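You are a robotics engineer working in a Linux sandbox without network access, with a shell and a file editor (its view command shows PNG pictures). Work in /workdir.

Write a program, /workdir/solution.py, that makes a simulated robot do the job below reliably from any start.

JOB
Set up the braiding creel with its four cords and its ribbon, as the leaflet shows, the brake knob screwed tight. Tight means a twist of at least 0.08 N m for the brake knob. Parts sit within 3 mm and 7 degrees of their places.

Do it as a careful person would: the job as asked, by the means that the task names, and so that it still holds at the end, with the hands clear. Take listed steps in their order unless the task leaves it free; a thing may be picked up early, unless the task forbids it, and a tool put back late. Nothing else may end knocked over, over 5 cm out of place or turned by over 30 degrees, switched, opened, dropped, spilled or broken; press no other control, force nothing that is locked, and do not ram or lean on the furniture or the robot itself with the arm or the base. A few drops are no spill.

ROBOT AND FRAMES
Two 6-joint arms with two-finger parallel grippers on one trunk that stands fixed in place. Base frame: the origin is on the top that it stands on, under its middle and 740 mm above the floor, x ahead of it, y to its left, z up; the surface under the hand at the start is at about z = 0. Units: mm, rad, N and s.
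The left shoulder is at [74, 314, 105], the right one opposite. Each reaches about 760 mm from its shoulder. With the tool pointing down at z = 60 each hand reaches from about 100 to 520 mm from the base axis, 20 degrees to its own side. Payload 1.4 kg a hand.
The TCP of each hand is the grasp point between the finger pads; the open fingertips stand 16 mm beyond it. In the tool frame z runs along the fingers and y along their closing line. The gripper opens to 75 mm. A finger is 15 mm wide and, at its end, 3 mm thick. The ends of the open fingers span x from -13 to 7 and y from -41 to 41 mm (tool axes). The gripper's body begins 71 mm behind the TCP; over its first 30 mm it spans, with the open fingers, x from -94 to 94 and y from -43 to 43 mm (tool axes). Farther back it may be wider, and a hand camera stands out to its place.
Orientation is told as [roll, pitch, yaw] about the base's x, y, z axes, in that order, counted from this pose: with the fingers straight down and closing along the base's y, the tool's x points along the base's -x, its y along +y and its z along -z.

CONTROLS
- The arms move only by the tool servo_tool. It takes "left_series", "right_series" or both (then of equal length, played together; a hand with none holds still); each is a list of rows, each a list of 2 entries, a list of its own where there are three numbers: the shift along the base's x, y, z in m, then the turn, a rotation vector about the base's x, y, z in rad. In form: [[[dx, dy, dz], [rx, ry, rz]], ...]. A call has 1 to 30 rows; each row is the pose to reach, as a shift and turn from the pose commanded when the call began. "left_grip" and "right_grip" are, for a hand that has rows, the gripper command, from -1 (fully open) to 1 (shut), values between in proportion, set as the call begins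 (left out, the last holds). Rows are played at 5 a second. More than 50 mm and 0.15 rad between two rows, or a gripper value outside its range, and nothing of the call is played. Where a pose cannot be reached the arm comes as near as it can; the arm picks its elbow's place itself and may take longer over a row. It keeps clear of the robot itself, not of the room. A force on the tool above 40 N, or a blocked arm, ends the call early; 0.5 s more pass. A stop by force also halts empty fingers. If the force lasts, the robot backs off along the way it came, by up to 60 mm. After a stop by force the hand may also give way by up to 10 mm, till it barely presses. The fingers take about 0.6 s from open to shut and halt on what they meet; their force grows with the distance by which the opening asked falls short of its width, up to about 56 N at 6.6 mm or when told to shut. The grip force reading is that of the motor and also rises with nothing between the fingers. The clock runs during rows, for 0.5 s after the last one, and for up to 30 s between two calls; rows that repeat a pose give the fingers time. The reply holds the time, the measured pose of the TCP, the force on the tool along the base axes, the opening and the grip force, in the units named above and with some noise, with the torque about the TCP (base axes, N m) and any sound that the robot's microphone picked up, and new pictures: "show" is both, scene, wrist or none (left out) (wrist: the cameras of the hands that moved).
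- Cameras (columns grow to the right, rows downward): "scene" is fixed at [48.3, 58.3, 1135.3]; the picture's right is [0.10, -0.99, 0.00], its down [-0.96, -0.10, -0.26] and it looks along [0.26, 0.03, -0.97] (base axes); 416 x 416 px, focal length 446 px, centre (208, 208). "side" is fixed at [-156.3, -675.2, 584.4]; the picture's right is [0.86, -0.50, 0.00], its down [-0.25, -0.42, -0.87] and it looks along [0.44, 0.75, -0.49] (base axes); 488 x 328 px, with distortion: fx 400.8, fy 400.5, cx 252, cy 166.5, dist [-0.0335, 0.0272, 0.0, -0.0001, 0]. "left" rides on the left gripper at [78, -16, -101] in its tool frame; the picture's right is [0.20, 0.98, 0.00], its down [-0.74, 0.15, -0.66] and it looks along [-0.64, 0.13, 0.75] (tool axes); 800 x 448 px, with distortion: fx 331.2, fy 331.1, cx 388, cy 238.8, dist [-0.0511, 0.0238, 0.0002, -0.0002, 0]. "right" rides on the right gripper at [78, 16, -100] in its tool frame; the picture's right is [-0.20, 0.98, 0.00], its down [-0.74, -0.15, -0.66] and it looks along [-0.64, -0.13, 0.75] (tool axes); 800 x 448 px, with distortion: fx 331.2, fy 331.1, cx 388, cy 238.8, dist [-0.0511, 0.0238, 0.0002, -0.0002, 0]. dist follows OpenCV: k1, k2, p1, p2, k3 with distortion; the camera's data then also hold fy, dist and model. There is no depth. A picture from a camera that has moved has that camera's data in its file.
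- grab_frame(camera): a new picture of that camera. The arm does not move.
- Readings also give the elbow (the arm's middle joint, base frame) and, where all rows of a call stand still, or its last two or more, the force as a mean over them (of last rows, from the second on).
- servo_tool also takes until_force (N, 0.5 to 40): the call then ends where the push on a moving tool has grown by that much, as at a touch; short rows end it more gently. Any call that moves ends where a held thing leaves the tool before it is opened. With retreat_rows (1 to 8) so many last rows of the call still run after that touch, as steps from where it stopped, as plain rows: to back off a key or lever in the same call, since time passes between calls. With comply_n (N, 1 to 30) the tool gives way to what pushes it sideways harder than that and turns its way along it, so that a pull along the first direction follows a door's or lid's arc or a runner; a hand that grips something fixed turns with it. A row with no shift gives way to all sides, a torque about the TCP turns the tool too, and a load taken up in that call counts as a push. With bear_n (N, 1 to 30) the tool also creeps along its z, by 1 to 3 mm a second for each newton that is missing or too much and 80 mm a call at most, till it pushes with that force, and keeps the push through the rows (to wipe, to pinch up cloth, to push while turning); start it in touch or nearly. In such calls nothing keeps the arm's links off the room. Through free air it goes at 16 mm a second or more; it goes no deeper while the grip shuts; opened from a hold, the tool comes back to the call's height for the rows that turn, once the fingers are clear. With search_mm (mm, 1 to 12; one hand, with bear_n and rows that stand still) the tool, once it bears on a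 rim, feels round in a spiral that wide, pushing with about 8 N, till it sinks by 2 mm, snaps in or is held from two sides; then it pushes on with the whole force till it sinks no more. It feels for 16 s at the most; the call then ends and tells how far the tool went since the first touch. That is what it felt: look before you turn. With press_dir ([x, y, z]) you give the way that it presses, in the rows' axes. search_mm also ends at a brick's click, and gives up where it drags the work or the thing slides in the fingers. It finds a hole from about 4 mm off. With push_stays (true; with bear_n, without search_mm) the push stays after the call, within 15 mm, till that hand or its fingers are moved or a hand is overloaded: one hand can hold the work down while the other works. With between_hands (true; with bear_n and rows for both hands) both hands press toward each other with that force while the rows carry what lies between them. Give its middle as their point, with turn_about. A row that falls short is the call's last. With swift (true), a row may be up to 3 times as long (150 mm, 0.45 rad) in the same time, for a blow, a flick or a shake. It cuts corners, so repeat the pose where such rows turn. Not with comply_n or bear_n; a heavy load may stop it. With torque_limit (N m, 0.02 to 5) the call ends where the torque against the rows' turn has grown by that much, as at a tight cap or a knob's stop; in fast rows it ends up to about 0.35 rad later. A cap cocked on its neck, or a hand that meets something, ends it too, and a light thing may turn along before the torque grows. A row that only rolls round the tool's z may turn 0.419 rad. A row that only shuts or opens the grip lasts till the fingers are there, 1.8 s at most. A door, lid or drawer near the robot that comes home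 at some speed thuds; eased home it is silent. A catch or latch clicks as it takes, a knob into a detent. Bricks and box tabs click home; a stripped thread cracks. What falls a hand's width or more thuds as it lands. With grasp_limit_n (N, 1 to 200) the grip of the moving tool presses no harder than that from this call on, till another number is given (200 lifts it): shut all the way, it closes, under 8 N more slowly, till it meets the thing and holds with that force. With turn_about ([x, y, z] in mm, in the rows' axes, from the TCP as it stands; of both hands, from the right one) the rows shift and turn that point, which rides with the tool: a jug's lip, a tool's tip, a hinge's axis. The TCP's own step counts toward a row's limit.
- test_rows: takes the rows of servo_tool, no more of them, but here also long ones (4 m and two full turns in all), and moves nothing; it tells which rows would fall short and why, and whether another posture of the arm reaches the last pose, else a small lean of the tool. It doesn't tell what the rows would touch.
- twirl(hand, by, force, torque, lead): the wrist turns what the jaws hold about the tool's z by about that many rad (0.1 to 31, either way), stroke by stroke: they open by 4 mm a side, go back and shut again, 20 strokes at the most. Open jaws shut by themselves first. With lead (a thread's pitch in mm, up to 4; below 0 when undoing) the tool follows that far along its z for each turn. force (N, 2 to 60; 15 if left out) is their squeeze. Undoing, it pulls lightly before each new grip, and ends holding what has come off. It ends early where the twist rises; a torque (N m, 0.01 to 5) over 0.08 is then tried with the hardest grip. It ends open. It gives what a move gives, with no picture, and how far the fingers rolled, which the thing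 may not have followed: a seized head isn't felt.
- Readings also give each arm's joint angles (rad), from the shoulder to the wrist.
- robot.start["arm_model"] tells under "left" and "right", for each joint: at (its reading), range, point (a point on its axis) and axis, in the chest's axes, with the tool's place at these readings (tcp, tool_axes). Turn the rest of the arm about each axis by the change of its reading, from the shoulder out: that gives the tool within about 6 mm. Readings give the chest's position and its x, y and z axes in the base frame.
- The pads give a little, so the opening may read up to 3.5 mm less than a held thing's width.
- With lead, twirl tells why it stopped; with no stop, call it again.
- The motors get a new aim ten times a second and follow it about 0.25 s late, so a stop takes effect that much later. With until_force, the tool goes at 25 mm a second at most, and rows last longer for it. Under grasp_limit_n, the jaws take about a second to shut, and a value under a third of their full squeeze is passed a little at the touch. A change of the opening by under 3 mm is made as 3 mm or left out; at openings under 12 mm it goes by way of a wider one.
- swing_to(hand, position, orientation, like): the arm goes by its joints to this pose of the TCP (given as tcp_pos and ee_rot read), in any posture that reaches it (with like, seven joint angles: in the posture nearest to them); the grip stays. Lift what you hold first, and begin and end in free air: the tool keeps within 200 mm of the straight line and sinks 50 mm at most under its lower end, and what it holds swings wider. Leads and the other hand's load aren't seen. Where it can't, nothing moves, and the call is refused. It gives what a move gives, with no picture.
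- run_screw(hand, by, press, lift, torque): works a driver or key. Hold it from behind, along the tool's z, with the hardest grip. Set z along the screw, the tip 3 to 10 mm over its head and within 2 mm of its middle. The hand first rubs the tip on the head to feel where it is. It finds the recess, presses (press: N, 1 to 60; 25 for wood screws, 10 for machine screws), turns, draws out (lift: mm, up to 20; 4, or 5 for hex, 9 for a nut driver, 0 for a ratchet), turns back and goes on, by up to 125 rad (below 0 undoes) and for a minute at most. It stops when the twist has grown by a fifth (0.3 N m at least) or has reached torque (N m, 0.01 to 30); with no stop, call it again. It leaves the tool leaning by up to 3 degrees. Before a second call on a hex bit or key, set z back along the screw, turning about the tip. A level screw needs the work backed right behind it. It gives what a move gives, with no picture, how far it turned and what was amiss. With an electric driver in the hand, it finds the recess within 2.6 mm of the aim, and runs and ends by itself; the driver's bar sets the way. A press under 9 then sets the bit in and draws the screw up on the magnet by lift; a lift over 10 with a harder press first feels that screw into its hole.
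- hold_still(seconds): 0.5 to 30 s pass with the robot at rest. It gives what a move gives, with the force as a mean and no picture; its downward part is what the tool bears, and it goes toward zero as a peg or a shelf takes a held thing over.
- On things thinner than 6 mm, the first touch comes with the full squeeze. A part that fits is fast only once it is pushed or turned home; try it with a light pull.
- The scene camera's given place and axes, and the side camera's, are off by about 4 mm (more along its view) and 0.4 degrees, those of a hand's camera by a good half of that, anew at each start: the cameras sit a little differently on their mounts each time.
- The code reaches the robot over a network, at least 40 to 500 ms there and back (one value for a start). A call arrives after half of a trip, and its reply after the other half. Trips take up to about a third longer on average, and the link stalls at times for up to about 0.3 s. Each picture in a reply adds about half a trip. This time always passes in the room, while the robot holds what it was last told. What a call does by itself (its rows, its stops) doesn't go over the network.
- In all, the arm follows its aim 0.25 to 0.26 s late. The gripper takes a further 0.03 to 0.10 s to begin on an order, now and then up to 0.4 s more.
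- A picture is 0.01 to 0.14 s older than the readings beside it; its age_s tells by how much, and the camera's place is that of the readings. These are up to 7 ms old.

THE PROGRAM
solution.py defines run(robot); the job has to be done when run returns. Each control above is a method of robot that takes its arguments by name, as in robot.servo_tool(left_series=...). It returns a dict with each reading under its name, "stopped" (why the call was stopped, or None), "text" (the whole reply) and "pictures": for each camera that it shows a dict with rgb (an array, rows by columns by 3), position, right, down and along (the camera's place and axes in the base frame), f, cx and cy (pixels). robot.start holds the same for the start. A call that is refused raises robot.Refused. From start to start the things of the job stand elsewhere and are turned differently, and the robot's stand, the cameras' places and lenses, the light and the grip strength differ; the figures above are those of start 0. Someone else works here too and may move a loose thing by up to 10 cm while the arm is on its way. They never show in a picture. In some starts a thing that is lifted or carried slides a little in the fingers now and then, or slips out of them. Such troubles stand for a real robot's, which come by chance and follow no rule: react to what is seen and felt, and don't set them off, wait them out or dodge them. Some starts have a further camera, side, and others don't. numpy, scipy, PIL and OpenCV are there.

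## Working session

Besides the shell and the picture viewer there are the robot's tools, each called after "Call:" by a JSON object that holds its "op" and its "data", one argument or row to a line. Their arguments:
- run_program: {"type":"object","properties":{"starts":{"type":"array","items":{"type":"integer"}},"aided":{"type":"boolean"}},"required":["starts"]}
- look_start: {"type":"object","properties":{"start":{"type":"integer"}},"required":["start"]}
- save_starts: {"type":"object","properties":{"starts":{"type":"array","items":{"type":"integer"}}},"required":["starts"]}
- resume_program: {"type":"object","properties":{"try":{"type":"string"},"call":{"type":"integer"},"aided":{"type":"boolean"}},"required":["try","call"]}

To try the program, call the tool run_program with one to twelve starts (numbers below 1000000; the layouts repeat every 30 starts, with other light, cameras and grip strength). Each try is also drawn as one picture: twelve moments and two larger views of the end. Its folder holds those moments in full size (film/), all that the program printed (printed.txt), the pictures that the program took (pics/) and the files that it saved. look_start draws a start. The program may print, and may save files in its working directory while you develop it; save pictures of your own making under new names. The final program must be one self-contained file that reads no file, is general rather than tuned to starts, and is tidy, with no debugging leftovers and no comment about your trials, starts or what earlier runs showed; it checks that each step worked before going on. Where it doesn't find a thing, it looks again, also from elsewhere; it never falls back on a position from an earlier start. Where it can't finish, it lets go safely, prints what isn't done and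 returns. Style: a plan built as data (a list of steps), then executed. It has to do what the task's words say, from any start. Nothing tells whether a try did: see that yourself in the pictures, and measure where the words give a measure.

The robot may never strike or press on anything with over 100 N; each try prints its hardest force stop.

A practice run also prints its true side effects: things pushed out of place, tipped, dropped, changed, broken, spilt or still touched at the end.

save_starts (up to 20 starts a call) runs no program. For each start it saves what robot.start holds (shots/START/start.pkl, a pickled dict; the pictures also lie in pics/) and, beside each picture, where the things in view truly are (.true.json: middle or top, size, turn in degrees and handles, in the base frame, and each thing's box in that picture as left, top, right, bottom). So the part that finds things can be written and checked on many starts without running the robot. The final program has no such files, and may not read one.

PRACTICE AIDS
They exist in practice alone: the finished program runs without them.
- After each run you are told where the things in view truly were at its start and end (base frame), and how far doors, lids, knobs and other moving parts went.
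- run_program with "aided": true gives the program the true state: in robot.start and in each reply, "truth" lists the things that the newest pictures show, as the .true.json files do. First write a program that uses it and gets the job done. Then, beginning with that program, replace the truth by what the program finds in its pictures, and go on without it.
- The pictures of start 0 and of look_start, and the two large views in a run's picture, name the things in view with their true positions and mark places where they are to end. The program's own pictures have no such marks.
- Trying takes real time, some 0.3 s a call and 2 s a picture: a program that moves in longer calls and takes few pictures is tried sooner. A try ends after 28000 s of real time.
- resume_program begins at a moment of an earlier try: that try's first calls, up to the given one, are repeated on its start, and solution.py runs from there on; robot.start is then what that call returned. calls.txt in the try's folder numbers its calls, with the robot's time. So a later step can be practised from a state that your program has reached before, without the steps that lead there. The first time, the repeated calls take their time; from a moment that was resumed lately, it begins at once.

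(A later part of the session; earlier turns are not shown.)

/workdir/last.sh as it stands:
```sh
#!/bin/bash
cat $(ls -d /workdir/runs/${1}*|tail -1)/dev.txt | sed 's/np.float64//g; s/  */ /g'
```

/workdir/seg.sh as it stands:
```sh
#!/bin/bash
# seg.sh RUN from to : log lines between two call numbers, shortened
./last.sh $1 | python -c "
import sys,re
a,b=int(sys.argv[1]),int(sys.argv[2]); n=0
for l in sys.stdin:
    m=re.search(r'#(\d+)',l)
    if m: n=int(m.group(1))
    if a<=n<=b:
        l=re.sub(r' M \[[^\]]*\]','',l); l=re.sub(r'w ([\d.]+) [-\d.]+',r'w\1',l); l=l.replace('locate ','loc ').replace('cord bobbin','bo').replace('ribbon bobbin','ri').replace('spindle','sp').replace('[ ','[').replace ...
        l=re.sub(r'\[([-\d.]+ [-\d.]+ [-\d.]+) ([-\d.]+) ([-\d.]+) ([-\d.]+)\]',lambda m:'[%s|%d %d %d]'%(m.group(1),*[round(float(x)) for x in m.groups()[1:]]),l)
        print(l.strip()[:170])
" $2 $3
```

```bash
cd /workdir; for r in 441 443; do grep "^=====" runs/053_start$r/dev.txt | cut -c1-140 | tail -14; echo; done; grep seated runs/053_start443/dev.txt
```

```text
===== #263 spindle R t24 p10 r-4/1 c0.4 [  46 -186    9]>[-66  40  17] seat 2s
===== #286 spindle L t24 p10 r6/-3 c0.4 [175 316   0]>[-112  -12   17] seat 1s
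===== #313 cord bobbin L t24 p44 r-1/-20 c0.4 [-45 140   9]>[112 -12  43] seat 3s
===== #336 cord bobbin L t16 p44 r5/6 c0.2 [-65 256   9]>[66 40 43] seat 1s
===== TROUBLE #355 the cord bobbin binds
===== survey #393 21s leaflet [186. -76.   0.]
===== #393 cord bobbin L t16 p44 r0/6 c0.2 [ 25 299   9]>[66 40 43] seat 1s
===== TROUBLE #403 the left arm was stopped: stopped in row 5 (left hand): the held thing left the tool; the commanded pose is now the measu
===== TROUBLE #406 the cord bobbin has left the fingers
===== survey #434 21s leaflet [186. -76.  -0.]
===== #434 cord bobbin L t24 p44 r-1/6 c1.1 [183 257   0]>[66 40 43] seat 2s
===== #460 cord bobbin L t8 p44 r2/-1 c0.0 [ 24 304   9]>[-66  40  43] seat 0s
===== #485 cord bobbin L t8 p44 r-4/-3 c0.1 [-65 256   9]>[-112  -12   43] seat 0s
===== #509 comb R t16 p8 r-84/51 c0.9 [  70 -335    9]>[  0 -52  33] seat 0s

===== #242 spindle L t16 p10 r0/4 c0.2 [ 72 264   9]>[112 -12  17] seat 2s
===== #265 spindle L t24 p10 r-4/-1 c0.4 [149 232   9]>[66 40 17] seat 3s
===== #291 spindle L t24 p10 r6/5 c0.4 [  88 -114    9]>[-66  40  17] seat 2s
===== #313 spindle L t32 p10 r0/4 c0.8 [ 153 -102    9]>[-112  -12   17] seat 2s
===== #338 cord bobbin L t24 p44 r4/-26 c0.4 [-18 138  10]>[112 -12  43] seat 2s
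===== TROUBLE #357 the cord bobbin binds
===== survey #395 20s leaflet [179. -59.  -0.]
===== #395 cord bobbin L t24 p44 r1/-26 c0.4 [-15 139   9]>[112 -12  43] seat 2s
===== #420 cord bobbin L t16 p44 r4/-1 c0.2 [-22 270   9]>[66 40 43] seat 1s
===== #448 cord bobbin L t8 p44 r-4/4 c0.1 [-106  205    9]>[-66  40  43] seat 1s
===== #473 cord bobbin L t16 p44 r6/4 c0.2 [118 338   9]>[-112  -12   43] seat 0s
===== #498 comb R t32 p8 r-83/56 c2.0 [  71 -334    9]>[  0 -52  33] seat 0s
===== TROUBLE #538 a part has left its place
===== survey #566 7s leaflet [179. -59.  -1.]

  seated 
  seated bobbin 376/437 e knob 207/301 e disc 229/266 pindle 274/385 pindle 224/339 pindle 255/370 pindle 258/409
  seated bobbin 181/261 e knob 171/226 e disc 140/188 pindle 17/25 pindle 9/20 pindle 15/33 pindle 18/36 comb 274/676 bobbin 178/270 bobbin 203/319 bobbin 146/282 bobbin 109/338
  seated bobbin 348/414 e knob 183/273 e disc 205/253 pindle 21/65 pindle 26/78 pindle 26/60 pindle 27/78 comb 426/943 bobbin 383/634 bobbin 348/562 bobbin 330/613 bobbin 350/576
```

```bash
cd /workdir; ./seg.sh 053_start441 345 362 | grep -v "^loc\|^look"; echo; ./seg.sh 053_start443 347 364 | grep -v "^loc\|^look"; echo;  ./seg.sh 053_start443 482 498 | grep -v "^look"
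```

```text
regard [63.2 38.2 115.3] err [0.4 -0.7 -0.7] tilt 0/0
#348 miss [-0.7 -0.7 0.9|0 3 -4] F [1.8 -0.8 1.0] w42.9 [65.2 39.3 110.9]
#349 miss [-0.3 -0.5 -1.7|-3 1 -3] F [3.0 -1.0 0.5] w42.9 [65.7 39.4 105.3]
regard [65.6 39.5 105.] err [0.6 -0.5 -1.] tilt 0/0
#351 miss [-0.3 -0.3 -0.2|1 0 -2] F [0.3 -0.7 -0.8] w42.9 [65.7 39.7 104.8]
#352 miss [-0.4 0.5 -1.2|1 2 1] F [2.3 -0.4 1.2] w42.9 [65.5 40.6 101.8]
#353 miss [-2.5 -0.4 1.2|-1 4 -3] F [2.3 0.3 2.6] w42.9 [63.4 39.5 93.2]
=== entered #353 bo calls 9 inject [0. 0. 0.]
#354 miss [-2. 0.4 1.9|-2 3 -2] F [-2.4 -0.3 -1.2] w42.9 [63.9 40.4 96.1]
#355 miss [-4. 0.9 10.9|-6 -7 2] F [0.7 0.1 4.6] w42.9 [62.3 40.6 92.1]
===== TROUBLE #355 the bo binds
#356 grip F [0.9 0.5 4.0] w42.9 [62.5 40.5 92.1]
regard [-55.9 260.4 26.8] err [0.9 0.2 -1.1] tilt 15/15
#360 miss [-0.8 -0.5 1.3|0 4 2] F [-0.8 -1.0 -0.7] w42.6 [-65.7 255.9 8.8]
#361 grip F [-2.5 -0.4 0.6] w59.7 [-65.9 255.5 9.]

regard [107.3 -11. 112.6] err [1.4 -1.1 -1.4] tilt 0/0
#350 miss [-0.4 -0.4 1.4|3 -3 1] F [-2.5 0.6 -0.8] w43.0 [111.7 -12.2 111.4]
#351 miss [-1.3 -0.3 0.2|1 4 -2] F [1.8 -1.3 1.2] w43.0 [110.6 -12.3 107.2]
regard [110.5 -12.7 107.1] err [0.6 -0.7 -1.9] tilt 0/0
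#353 miss [-0.7 -0. 0.6|0 5 0] F [2.1 -1.8 0.4] w43.0 [111.1 -12. 105.6]
#354 miss [-1. -0.3 -3.4|2 7 -2] F [2.6 -0.2 0.9] w43.0 [110.7 -12.2 99.5]
#355 miss [0.8 2.1 0.8|6 -4 2] F [3.1 -0.5 0.7] w43.2 [113. -9.6 92.8]
=== entered #355 bo calls 9 inject [0. 0. 0.]
#356 miss [-0.7 1.1 -0.5|2 7 2] F [-1.7 0.9 -1.9] w43.2 [111.1 -10.8 93.2]
#357 miss [-1.8 1.6 9.4|-2 -8 3] F [0.5 0.4 2.9] w43.2 [110.6 -10.5 90.3]
===== TROUBLE #357 the bo binds
#358 grip F [1.9 0.5 3.6] w43.2 [111.1 -10.6 90.3]
regard [-12. 136.9 26.6] err [3. 0.1 0.3] tilt 17/10
#362 miss [0.7 0.5 4.4|0 -4 5] F [-1.2 0.2 1.8] w43.2 [-17. 138.6 12.]
#363 grip F [-0.7 0.6 0.1] w60.0 [-17.6 138.5 9.9]

loc bo 0.71 [-0.1 0.1 -0.1|3 4 0] [-109.5 -14. 110.5] err [2.6 -0.1 -1.5] tilt 0/0
loc bo 0.71 [-0.1 0.1 -0.1|3 4 0] [-109.5 -14. 110.5] err [2.6 -0.1 -1.5] tilt 0/0
loc bo 0.59 [7.5 -2.2 -3.|-31 -113 0] [-101.9 -16.3 107.5] err [7.3 -1.5 -4.6] tilt 0/7
regard [-109.7 -14.1 110.6] err [2.4 -0.2 -1.4] tilt 0/0
#485 miss [-0.4 -0.1 1.4|-1 0 0] F [0.8 -1.3 -0.7] w43.0 [-112.4 -12.1 111.4]
#486 miss [-1.4 0.2 0.4|2 4 -2] F [0.6 -0.4 0.4] w43.0 [-113.5 -11.7 107.4]
loc bo 0.68 [-0.1 0.1 -0.|2 3 0] [-113.4 -11.6 107.5] err [2.7 -0.6 -1.5] tilt 0/0
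loc bo 0.68 [-0.1 0.1 -0.|2 3 0] [-113.4 -11.6 107.5] err [2.6 -0.6 -1.5] tilt 0/0
loc bo 0.62 [7.7 -2.2 -3.1|-30 -115 0] [-105.6 -13.9 104.4] err [7.5 -2.1 -4.7] tilt 0/7
regard [-113.5 -11.7 107.4] err [2.6 -0.7 -1.6] tilt 0/0
#488 miss [-0.5 0.1 -0.1|0 -1 0] F [0.7 -0.9 0.7] w43.0 [-112.5 -11.9 104.9]
#489 miss [-0.7 -1.2 0.2|1 2 -2] F [1.0 0.1 -0.7] w43.0 [-112.7 -13.1 103.2]
#490 miss [-0.5 -0.2 0.1|0 4 -1] F [0.0 -1.1 0.5] w43.0 [-112.6 -12.2 92.1]
=== entered #490 bo calls 9 inject [0. 0. 0.]
#491 miss [-0.4 -0.5 2.|-4 -4 -2] F [0.9 -1.1 0.7] w43.0 [-112.2 -12.7 82.1]
#492 miss [-0.2 -0.6 0.5|-2 1 0] F [-0.5 -0.8 0.1] w43.0 [-112.2 -12.7 70.5]
#493 miss [-0.5 0.2 -0.2|1 -1 -6] F [0.2 -0.3 0.9] w43.0 [-112.5 -11.8 58.3]
#494 miss [-1.1 -0.1 0.1|0 0 -7] F [-0.7 -0.3 -0.5] w43.0 [-113.1 -12.1 46.4]
#495 miss [-1.3 0.5 0.4|3 3 -2] F [-0.6 -0.7 5.3] w43.0 [-113.4 -11.4 41.9]
#496 grip F [-0.4 -0.1 0.6] w60.0 [-112.7 -12. 41.1]
===== #498 comb R t32 p8 r-83/56 c2.0 [71 -334 9]>[0 -52 33] seat 0s
```

Call:
{"op": "run_program", "data": {
  "starts": [445,446,447,448,449,450],
  "aided": true
}}

```text
start 445: the program ran to its end; ended at 1195 s after 477 calls; force stops 0; side effects: none; picture: runs/054_start445/film.png
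truly, at the start (base frame, mm): creel base middle [341.0, 158.0, 61.0], turned 0.0 degrees; creel spindle middle [494.0, 439.0, 51.0], turned -92.0 degrees; cord bobbin middle [395.0, 422.0, 34.0], turned 30.0 degrees; creel spindle middle [369.0, 258.0, 51.0], turned 176.0 degrees; cord bobbin middle [271.0, 470.0, 34.0], turned 93.0 degrees; creel spindle middle [424.0, 607.0, 10.0], turned -7.0 degrees; cord bobbin middle [247.0, 398.0, 34.0], turned -179.0 degrees; creel spindle middle [314.0, 328.0, 51.0], turned -10.0 degrees; cord bobbin middle [408.0, 31.0, 34.0], turned -37.0 degrees; ribbon bobbin middle [418.0, -285.0, 18.0], turned -79.0 degrees; brake disc middle [284.0, -222.0, 15.0], turned -27.0 degrees; guide comb middle [411.0, -177.0, 36.0], turned -90.0 degrees; brake knob middle [361.0, -154.0, 20.0], turned -21.0 degrees; napkin middle [275.0, 663.0, 19.0], its own corners [[280.0, 776.0, 1.0], [317.0, 684.0, 1.0], [234.0, 569.0, 1.0], [190.0, 722.0, 1.0]], 33% lying open; blue work board middle [341.0, 98.0, 13.0], turned -90.0 degrees
truly, at the end (base frame, mm): creel base middle [341.0, 158.0, 61.0], turned 0.0 degrees; creel spindle middle [453.0, 146.0, 59.0], turned -127.0 degrees; cord bobbin middle [406.0, 199.0, 68.0], turned -9.0 degrees; creel spindle middle [407.0, 198.0, 59.0], turned 176.0 degrees; cord bobbin middle [453.0, 147.0, 68.0], turned 37.0 degrees; creel spindle middle [229.0, 147.0, 59.0], turned 103.0 degrees; cord bobbin middle [275.0, 198.0, 68.0], turned 119.0 degrees; creel spindle middle [275.0, 199.0, 59.0], turned -40.0 degrees; cord bobbin middle [229.0, 146.0, 68.0], turned -39.0 degrees; ribbon bobbin middle [342.0, 173.0, 82.0], turned -105.0 degrees; brake disc middle [340.0, 173.0, 97.0], turned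 12.0 degrees; guide comb middle [340.0, 105.0, 60.0], turned 180.0 degrees; brake knob middle [341.0, 173.0, 113.0], turned 77.0 degrees; napkin middle [275.0, 663.0, 19.0], its own corners [[280.0, 776.0, 1.0], [317.0, 684.0, 1.0], [234.0, 569.0, 1.0], [190.0, 722.0, 1.0]], 33% lying open
The creel is set up.

start 446: the program ran to its end; ended at 1214 s after 487 calls; force stops 0; side effects: none; picture: runs/054_start446/film.png
truly, at the start (base frame, mm): creel base middle [340.0, 160.0, 61.0], turned 0.0 degrees; creel spindle middle [481.0, 424.0, 51.0], turned -40.0 degrees; cord bobbin middle [387.0, 465.0, 34.0], turned -42.0 degrees; creel spindle middle [380.0, 300.0, 52.0], turned -90.0 degrees; cord bobbin middle [236.0, 417.0, 34.0], turned -21.0 degrees; creel spindle middle [569.0, 473.0, 10.0], turned 121.0 degrees; cord bobbin middle [218.0, 347.0, 34.0], turned -15.0 degrees; creel spindle middle [450.0, 300.0, 52.0], turned -90.0 degrees; cord bobbin middle [295.0, 300.0, 34.0], turned -90.0 degrees; ribbon bobbin middle [260.0, -247.0, 18.0], turned -116.0 degrees; brake disc middle [245.0, 12.0, 15.0], turned 171.0 degrees; guide comb middle [410.0, -175.0, 36.0], turned -90.0 degrees; brake knob middle [470.0, -269.0, 20.0], turned 85.0 degrees; napkin middle [275.0, 663.0, 19.0], its own corners [[280.0, 776.0, 1.0], [317.0, 684.0, 1.0], [235.0, 569.0, 1.0], [190.0, 722.0, 1.0]], 33% lying open; blue work board middle [340.0, 100.0, 13.0], turned -90.0 degrees; leaflet middle [620.0, 100.0, 133.0], turned -89.0 degrees
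truly, at the end (base frame, mm): creel base middle [340.0, 160.0, 61.0], turned 0.0 degrees; creel spindle middle [452.0, 148.0, 59.0], turned -104.0 degrees; cord bobbin middle [453.0, 148.0, 68.0], turned -115.0 degrees; creel spindle middle [406.0, 201.0, 59.0], turned -103.0 degrees; cord bobbin middle [407.0, 201.0, 68.0], turned -71.0 degrees; creel spindle middle [227.0, 149.0, 59.0], turned 159.0 degrees; cord bobbin middle [227.0, 149.0, 68.0], turned -26.0 degrees; creel spindle middle [274.0, 200.0, 59.0], turned -123.0 degrees; cord bobbin middle [273.0, 201.0, 68.0], turned -127.0 degrees; ribbon bobbin middle [340.0, 176.0, 82.0], turned -54.0 degrees; brake disc middle [339.0, 176.0, 97.0], turned -162.0 degrees; guide comb middle [339.0, 107.0, 60.0], turned -180.0 degrees; brake knob middle [340.0, 175.0, 113.0], turned 163.0 degrees; napkin middle [275.0, 663.0, 19.0], its own corners [[280.0, 776.0, 1.0], [317.0, 684.0, 1.0], [235.0, 569.0, 1.0], [190.0, 722.0, 1.0]], 33% lying open; blue work board middle [340.0, 100.0, 13.0], turned -90.0 degrees
The creel is set up.

start 447: the program ran to its end; ended at 1005 s after 466 calls; force stops 0; side effects: none; picture: runs/054_start447/film.png
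truly, at the start (base frame, mm): creel base middle [390.0, 110.0, 61.0], turned 0.0 degrees; creel spindle middle [448.0, 500.0, 42.0], turned -3.0 degrees; cord bobbin middle [566.0, 337.0, 30.0], turned 122.0 degrees; creel spindle middle [430.0, 250.0, 52.0], turned -90.0 degrees; cord bobbin middle [310.0, 421.0, 34.0], turned 61.0 degrees; creel spindle middle [500.0, 310.0, 52.0], turned -90.0 degrees; cord bobbin middle [376.0, 335.0, 34.0], turned -22.0 degrees; creel spindle middle [528.0, 220.0, 51.0], turned -34.0 degrees; cord bobbin middle [345.0, 250.0, 34.0], turned -90.0 degrees; ribbon bobbin middle [309.0, -186.0, 18.0], turned -167.0 degrees; brake disc middle [452.0, -337.0, 15.0], turned -42.0 degrees; guide comb middle [460.0, -225.0, 36.0], turned -90.0 degrees; brake knob middle [368.0, -313.0, 20.0], turned 116.0 degrees; napkin middle [325.0, 613.0, 19.0], its own corners [[330.0, 726.0, 1.0], [367.0, 634.0, 1.0], [285.0, 519.0, 1.0], [240.0, 672.0, 1.0]], 33% lying open; blue work board middle [390.0, 50.0, 13.0], turned -90.0 degrees; leaflet middle [683.0, 50.0, 133.0], turned -90.0 degrees
truly, at the end (base frame, mm): creel base middle [389.0, 110.0, 61.0], turned 0.0 degrees; creel spindle middle [455.0, 150.0, 59.0], turned -73.0 degrees; cord bobbin middle [278.0, 98.0, 68.0], turned 64.0 degrees; creel spindle middle [323.0, 150.0, 59.0], turned -106.0 degrees; cord bobbin middle [456.0, 149.0, 68.0], turned 28.0 degrees; creel spindle middle [501.0, 98.0, 59.0], turned -139.0 degrees; cord bobbin middle [323.0, 151.0, 68.0], turned -53.0 degrees; creel spindle middle [278.0, 98.0, 59.0], turned -63.0 degrees; cord bobbin middle [501.0, 98.0, 68.0], turned -129.0 degrees; ribbon bobbin middle [390.0, 125.0, 82.0], turned -151.0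 degrees; brake disc middle [390.0, 125.0, 97.0], turned 77.0 degrees; guide comb middle [389.0, 57.0, 60.0], turned 180.0 degrees; brake knob middle [389.0, 125.0, 113.0], turned 171.0 degrees; napkin middle [325.0, 613.0, 19.0], its own corners [[330.0, 726.0, 1.0], [367.0, 634.0, 1.0], [285.0, 519.0, 1.0], [240.0, 672.0, 1.0]], 33% lying open
The creel is set up.

start 448: the program ran to its end; ended at 1349 s after 627 calls; force stops 0; side effects: none; picture: runs/054_start448/film.png
truly, at the start (base frame, mm): creel base middle [390.0, 110.0, 61.0], turned 0.0 degrees; creel spindle middle [531.0, 422.0, 51.0], turned 71.0 degrees; cord bobbin middle [453.0, 368.0, 34.0], turned -67.0 degrees; creel spindle middle [382.0, 259.0, 51.0], turned -79.0 degrees; cord bobbin middle [284.0, 313.0, 34.0], turned -68.0 degrees; creel spindle middle [500.0, 310.0, 52.0], turned -90.0 degrees; cord bobbin middle [428.0, 482.0, 34.0], turned -159.0 degrees; creel spindle middle [479.0, 211.0, 51.0], turned 114.0 degrees; cord bobbin middle [502.0, -7.0, 34.0], turned 43.0 degrees; ribbon bobbin middle [320.0, -188.0, 18.0], turned 32.0 degrees; brake disc middle [528.0, -297.0, 15.0], turned 109.0 degrees; guide comb middle [460.0, -225.0, 36.0], turned -90.0 degrees; brake knob middle [508.0, -200.0, 20.0], turned -13.0 degrees; blue work board middle [390.0, 50.0, 13.0], turned -90.0 degrees; napkin middle [325.0, 613.0, 19.0], its own corners [[330.0, 726.0, 1.0], [367.0, 634.0, 1.0], [285.0, 519.0, 1.0], [240.0, 672.0, 1.0]], 33% lying open; leaflet middle [671.0, 30.0, 133.0], turned -92.0 degrees
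truly, at the end (base frame, mm): creel base middle [390.0, 110.0, 61.0], turned 0.0 degrees; creel spindle middle [278.0, 98.0, 59.0], turned 8.0 degrees; cord bobbin middle [277.0, 99.0, 68.0], turned -15.0 degrees; creel spindle middle [324.0, 151.0, 59.0], turned -96.0 degrees; cord bobbin middle [455.0, 151.0, 68.0], turned -92.0 degrees; creel spindle middle [456.0, 150.0, 59.0], turned -113.0 degrees; cord bobbin middle [503.0, 97.0, 68.0], turned 133.0 degrees; creel spindle middle [502.0, 98.0, 59.0], turned 81.0 degrees; cord bobbin middle [323.0, 151.0, 68.0], turned 27.0 degrees; ribbon bobbin middle [391.0, 125.0, 82.0], turned 45.0 degrees; brake disc middle [391.0, 126.0, 97.0], turned 166.0 degrees; guide comb middle [389.0, 57.0, 60.0], turned 180.0 degrees; brake knob middle [390.0, 125.0, 113.0], turned -120.0 degrees; napkin middle [325.0, 613.0, 19.0], its own corners [[330.0, 726.0, 1.0], [367.0, 634.0, 1.0], [285.0, 519.0, 1.0], [240.0, 672.0, 1.0]], 33% lying open
Looking again: the right arm was stopped: stopped in row 8 (right hand): the held thing left the tool; the commanded pose is now the measured one
Looking again: the left arm was stopped: stopped in row 6 (left hand): the held thing left the tool; the commanded pose is now the measured one
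Looking again: the cord bobbin binds
The creel is set up.

start 449: the program ran to its end; ended at 3670 s after 1326 calls; force stops 0; side effects: none; picture: runs/054_start449/film.png
truly, at the start (base frame, mm): creel base middle [389.0, 107.0, 61.0], turned 0.0 degrees; creel spindle middle [504.0, 395.0, 51.0], turned -153.0 degrees; cord bobbin middle [448.0, 480.0, 34.0], turned -58.0 degrees; creel spindle middle [421.0, -16.0, 51.0], turned 114.0 degrees; cord bobbin middle [311.0, 433.0, 34.0], turned 40.0 degrees; creel spindle middle [459.0, 363.0, 51.0], turned -27.0 degrees; cord bobbin middle [371.0, 355.0, 34.0], turned 51.0 degrees; creel spindle middle [500.0, 247.0, 52.0], turned -90.0 degrees; cord bobbin middle [343.0, 261.0, 34.0], turned 108.0 degrees; ribbon bobbin middle [318.0, -188.0, 18.0], turned 107.0 degrees; brake disc middle [410.0, -309.0, 15.0], turned 131.0 degrees; guide comb middle [457.0, -228.0, 36.0], turned -90.0 degrees; brake knob middle [375.0, -384.0, 20.0], turned 170.0 degrees; napkin middle [325.0, 613.0, 19.0], its own corners [[330.0, 726.0, 1.0], [367.0, 634.0, 1.0], [284.0, 519.0, 1.0], [240.0, 672.0, 1.0]], 33% lying open; blue work board middle [389.0, 47.0, 13.0], turned -90.0 degrees
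truly, at the end (base frame, mm): creel base middle [389.0, 108.0, 61.0], turned 0.0 degrees; creel spindle middle [455.0, 147.0, 59.0], turned -176.0 degrees; cord bobbin middle [322.0, 148.0, 68.0], turned -114.0 degrees; cord bobbin middle [501.0, 96.0, 68.0], turned -28.0 degrees; creel spindle middle [501.0, 95.0, 59.0], turned -65.0 degrees; cord bobbin middle [275.0, 97.0, 68.0], turned -11.0 degrees; creel spindle middle [323.0, 148.0, 59.0], turned -121.0 degrees; cord bobbin middle [454.0, 147.0, 68.0], turned 104.0 degrees; ribbon bobbin middle [389.0, 122.0, 82.0], turned 117.0 degrees; brake disc middle [388.0, 123.0, 97.0], turned -178.0 degrees; guide comb middle [503.0, -230.0, 13.0], turned -93.0 degrees; brake knob middle [389.0, 123.0, 113.0], turned -116.0 degrees; napkin middle [325.0, 613.0, 19.0], its own corners [[330.0, 726.0, 1.0], [367.0, 634.0, 1.0], [284.0, 519.0, 1.0], [240.0, 672.0, 1.0]], 33% lying open
Looking again: the cord bobbin binds
Looking again: the right arm was stopped: stopped in row 6 (right hand): the held thing left the tool; the commanded pose is now the measured one
Looking again: no comb is to be seen
Looking again: no comb is to be seen
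Looking again: no comb is to be seen
Looking again: no comb is to be seen
Looking again: no comb is to be seen
Not done: the comb in its slot

start 450: the program ran to its end; ended at 1014 s after 499 calls; force stops 0; side effects: none; picture: runs/054_start450/film.png
truly, at the start (base frame, mm): creel base middle [390.0, 160.0, 61.0], turned 0.0 degrees; creel spindle middle [448.0, 512.0, 51.0], turned -178.0 degrees; cord bobbin middle [518.0, 498.0, 34.0], turned 35.0 degrees; creel spindle middle [513.0, 261.0, 51.0], turned 5.0 degrees; cord bobbin middle [319.0, 451.0, 34.0], turned 63.0 degrees; creel spindle middle [531.0, 390.0, 51.0], turned 6.0 degrees; cord bobbin middle [252.0, 353.0, 34.0], turned -113.0 degrees; creel spindle middle [500.0, 300.0, 52.0], turned -90.0 degrees; cord bobbin middle [352.0, 329.0, 34.0], turned -115.0 degrees; ribbon bobbin middle [377.0, -237.0, 18.0], turned 137.0 degrees; brake disc middle [343.0, -316.0, 15.0], turned -96.0 degrees; guide comb middle [460.0, -175.0, 36.0], turned -90.0 degrees; brake knob middle [526.0, -189.0, 20.0], turned 92.0 degrees; napkin middle [325.0, 663.0, 19.0], its own corners [[330.0, 776.0, 1.0], [367.0, 684.0, 1.0], [285.0, 569.0, 1.0], [240.0, 722.0, 1.0]], 33% lying open; blue work board middle [390.0, 100.0, 13.0], turned -90.0 degrees
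truly, at the end (base frame, mm): creel base middle [389.0, 160.0, 61.0], turned 0.0 degrees; creel spindle middle [322.0, 200.0, 59.0], turned 135.0 degrees; cord bobbin middle [501.0, 149.0, 68.0], turned -32.0 degrees; creel spindle middle [455.0, 200.0, 59.0], turned -3.0 degrees; cord bobbin middle [323.0, 200.0, 68.0], turned 11.0 degrees; creel spindle middle [277.0, 149.0, 59.0], turned -40.0 degrees; cord bobbin middle [277.0, 148.0, 68.0], turned 150.0 degrees; creel spindle middle [501.0, 149.0, 59.0], turned -110.0 degrees; cord bobbin middle [456.0, 200.0, 68.0], turned -131.0 degrees; ribbon bobbin middle [388.0, 176.0, 82.0], turned 177.0 degrees; brake disc middle [389.0, 176.0, 97.0], turned -2.0 degrees; guide comb middle [390.0, 107.0, 60.0], turned -180.0 degrees; brake knob middle [389.0, 175.0, 113.0], turned 154.0 degrees; napkin middle [325.0, 663.0, 19.0], its own corners [[330.0, 776.0, 1.0], [367.0, 684.0, 1.0], [285.0, 569.0, 1.0], [240.0, 722.0, 1.0]], 33% lying open
The creel is set up.
```

```bash
cd /workdir; cat xs3.py; grep "^=====" runs/054_start449/dev.txt | cut -c1-140 | tail -16; grep "leads comb" runs/054_start449/dev.txt | sed -n 1,12p | cut -c1-200; cat raw.py
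```

```text
def main(robot):
    instrument(robot)
    w=Worker(robot,[s for _,ss in PLAN for s in ss]); B=w.bench; w.wake(); w.survey()
    k0=int(robot.start['left_tcp_pos'][0]*10); rng=np.random.default_rng(k0)
    seats={ss[0].kind:ss for _,ss in PLAN}
    for kind in KINDSEQ:
        if not B.loose(kind): print('lost',kind.name); continue
        part=min(B.loose(kind),key=lambda p:np.linalg.norm(p.p)); pl=Planner(B,w.arms,part); c=None
        for _ in range(60):
            spot=np.array([rng.uniform(-110,20),rng.uniform(-260,-130)]); sl=rng.uniform(*SLANT)
            T=pose((*spot,rng.uniform(55,90)),turn(rng.uniform(0,6.3)*Z)@turn(sl*Y))
            if c:=pl.carry(part.T,T,None,8): break
        if not c: print('no drop for',kind.name); continue
        try:
            w.take(c); w.rise(c.arm,24); w.travel(c.arm,c.goal@inverse(c.grasp)); c.arm.grip(75); c.arm.held=None; w.rise(c.arm,40)
        except Trouble as e: P('=== droptrouble',e)
        w.free_hands(); note=kind.name
        for attempt in range(5):
            try:
                w.survey()
                ts=[t for t in truth_parts(robot,robot.truth) if t.kind is kind]
                fallen=[p for p in B.loose(kind) if p.axis[2]<0.993]
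                note+=' [%s missing %d]'%(' '.join('%s t%.0f'%(p.middle.round().astype(int),np.degrees(np.arccos(np.clip(p.axis[2],-1,1)))) for p in fallen),B.missing(kind))
                for _ in range(5):
                    fallen=[p for p in B.loose(kind) if p.axis[2]<0.993]
                    if not fallen: break
                    others=[p for p in B.loose(kind) if p not in fallen]
                    for p in others: p.seat=True
                    try: c=plan_next(B,w.arms,seats[kind])
                    finally:
                        for p in others: p.seat=None
                    B.setbacks[c.traits[0]]+=1; w.take(c); w.set_down(c.arm,c.goal); B.setbacks[c.traits[0]]-=1; note+=' carry'
                break
            except Trouble as e: note+=' !'+str(e)[-32:]
            finally: w.free_hands()
        P('=== CYCLE',note); print(note)
KINDSEQ=[KNOB]*5+[DISC,RIBBON]; SLANT=(1.1,2.0)
===== #407 cord bobbin L t16 p44 r-4/6 c0.2 [-47 153   9]>[66 40 43] seat 1s
===== #431 cord bobbin L t8 p44 r5/-1 c0.0 [ 56 373   9]>[-66  40  43] seat 0s
===== #464 cord bobbin L t8 p44 r7/-2 c0.0 [-20 248   9]>[-112  -12   43] seat 0s
===== #488 comb R t16 p8 r-84/50 c0.9 [  70 -335    9]>[  0 -52  33] seat 0s
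===== TROUBLE #501 the right arm was stopped: stopped in row 6 (right hand): the held thing left the tool; the commanded pose is now the mea
===== TROUBLE #504 the comb has left the fingers
===== survey #684 69s leaflet [190.  -0.  -0.]
===== TROUBLE #684 no comb is to be seen
===== survey #823 63s leaflet [191.  -0.  -0.]
===== TROUBLE #823 no comb is to be seen
===== survey #984 67s leaflet [191.  -0.  -0.]
===== TROUBLE #984 no comb is to be seen
===== survey #1137 64s leaflet [190.  -0.  -0.]
===== TROUBLE #1137 no comb is to be seen
===== survey #1325 70s leaflet [190.  -0.  -0.]
===== TROUBLE #1325 no comb is to be seen
  leads comb 13 0.69[  70 -334   36] t1 0.46[-168  -74   36] t18 0.44[ 225 -214   28] t26
  leads comb 13 0.69[  70 -335   36] t0 0.50[ 250 -213   24] t23 0.48[ 233 -215   28] t24
  leads comb 13 0.45[-165  -93   29] t18 0.20[-189 -563   40] t21 0.19[  70 -338   41] t1
  leads comb 13 0.45[-165  -93   29] t18 0.20[-189 -563   40] t21 0.19[  70 -338   41] t1
  leads comb 3 0.14[-193  -61   27] t0 0.09[-178  -92   36] t0 0.09[-178 -110   36] t0
  leads comb 4 0.21[  70 -334   32] t0 0.21[  0 -51  55] t0 0.00[244  99  27] t0
  leads comb 4 0.21[  70 -334   32] t0 0.21[  0 -51  55] t0 0.00[244  99  27] t0
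  leads comb 4 0.48[-162  -91   32] t14 0.38[-166  -65   29] t14 0.24[  0 -54  56] t0
  leads comb 4 0.48[-162  -91   32] t14 0.38[-166  -65   29] t14 0.24[  0 -54  56] t0
  leads comb 3 
  leads comb 3 0.10[-172 -110   27] t0 0.08[-180  -91   27] t0
  leads comb 4 0.39[ -1 -51  60] t0 0.29[242 211  21] t17 0.19[  68 -334   34] t1
# usage: raw.py RUN n1,n2 [k] [cols] [cx cy] : the plain pictures of those calls, turned upright
import sys
from replay import *
R=Replay(sys.argv[1]); k=float(sys.argv[3]) if len(sys.argv)>3 else 1; ims=[]
cx,cy=(int(sys.argv[5]),int(sys.argv[6])) if len(sys.argv)>6 else (388,250)
for n in map(int,sys.argv[2].split(',')):
    for cam,p in R.get(n)['pictures'].items():
        im=p['rgb'][...,::-1]; h,w=im.shape[:2]
        if k>1: im=cv2.resize(im[max(int(cy-h/k/2),0):int(cy+h/k/2),max(int(cx-w/k/2),0):int(cx+w/k/2)],None,fx=k,fy=k,interpolation=cv2.INTER_CUBIC)
        im=np.ascontiguousarray(im[::-1,::-1]); cv2.putText(im,str(n),(4,16),0,.5,(0,255,255),1); ims.append(im)
mont(ims,'v/a.png',int(sys.argv[4]) if len(sys.argv)>4 else 2)
```

```bash
cd /workdir; ./seg.sh 054_start449 496 545 | grep -v "^loc" | cut -c1-110 | head -40; python raw.py 054_start449 524,526,528,530,532,534 1 2
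```

```text
#496 miss [-1. 0.8 0.8|0 -1 0] F [-0.4 -0.3 0.3] w24.0
#497 miss [0.1 0.5 -0.3|-2 6 0] F [-2.4 0.7 -0.2] w24.0
#498 grip F [-1.6 1.1 0.3] w7.5
look r #499 [0.4 0.3 0.2|0 0 0] 220/239 held 48/73 [70.2 -336.3 9.4]err [2.2 -1.3 0.4] tilt 0/0
regard [70.3 -336.5 8.7] err [2.3 -1.4 -0.3] tilt 0/0
#501 servo_tool: stopped in row 6 (right hand): the held thing left the tool; the commanded pose is now the me
===== TROUBLE #501 the right arm was stopped: stopped in row 6 (right hand): the held thing left the tool; the
=== entered #501 comb calls 2 inject [0. 0. 0.]
#504 grip F [-1.0 0.1 -0.8] w0.0 [74.8 -308.6 81.6]
===== TROUBLE #504 the comb has left the fingers
#505 grip F [-0.7 1.1 -0.4] w24.0
look l #509 [-0.6 -0.9 0.6|1 -5 1] 408/432
look l #511 [-0.3 0.2 0.5|0 -1 0] 323/352
look l #513 [0.7 -1.1 -0.3|1 3 1] 322/350
look l #515 [0.7 0.3 0.2|0 2 0] 524/561
look l #517 [0.7 -0.7 0.6|0 3 2] 335/372
look l #519 [-0.2 1.1 0.4|-2 0 0] 286/296
look r #522 [0.2 0.3 -0.3|-2 3 -3] 430/461
look r #524 [-0.9 -0.3 -0.2|1 -5 0] 362/408
look r #526 [-0.2 -0.1 0.3|2 -1 0] 380/437
look r #528 [0.9 -0.3 0.1|-2 4 2] 407/464
look r #530 [0.7 0.4 0.|-1 0 -2] 361/420
look r #532 [-0.1 -0.3 -0.1|0 2 -1] 223/242
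leads comb 13 0.45[-165 -93 29] t18 0.20[-189 -563 40] t21 0.19[70 -338 41] t1
leads comb 13 0.45[-165 -93 29] t18 0.20[-189 -563 40] t21 0.19[70 -338 41] t1
look r #536 [-1.7 -0. 1.2|0 3 6] 512/602
look r #538 [1. -0.1 0.3|1 2 1] 383/451
look l #542 [-2.5 0.5 0.2|1 -2 -4] 409/441
leads comb 3 0.14[-193 -61 27] t0 0.09[-178 -92 36] t0 0.09[-178 -110 36] t0
seated bobbin 395/454 e knob 244/355 e disc 251/299 pindle 38/73 pindle 25/71 pindle 30/70 pindle 45/105 bobbi
look l #544 [0.9 -1.2 -1.|-3 0 -2] 192/220
```

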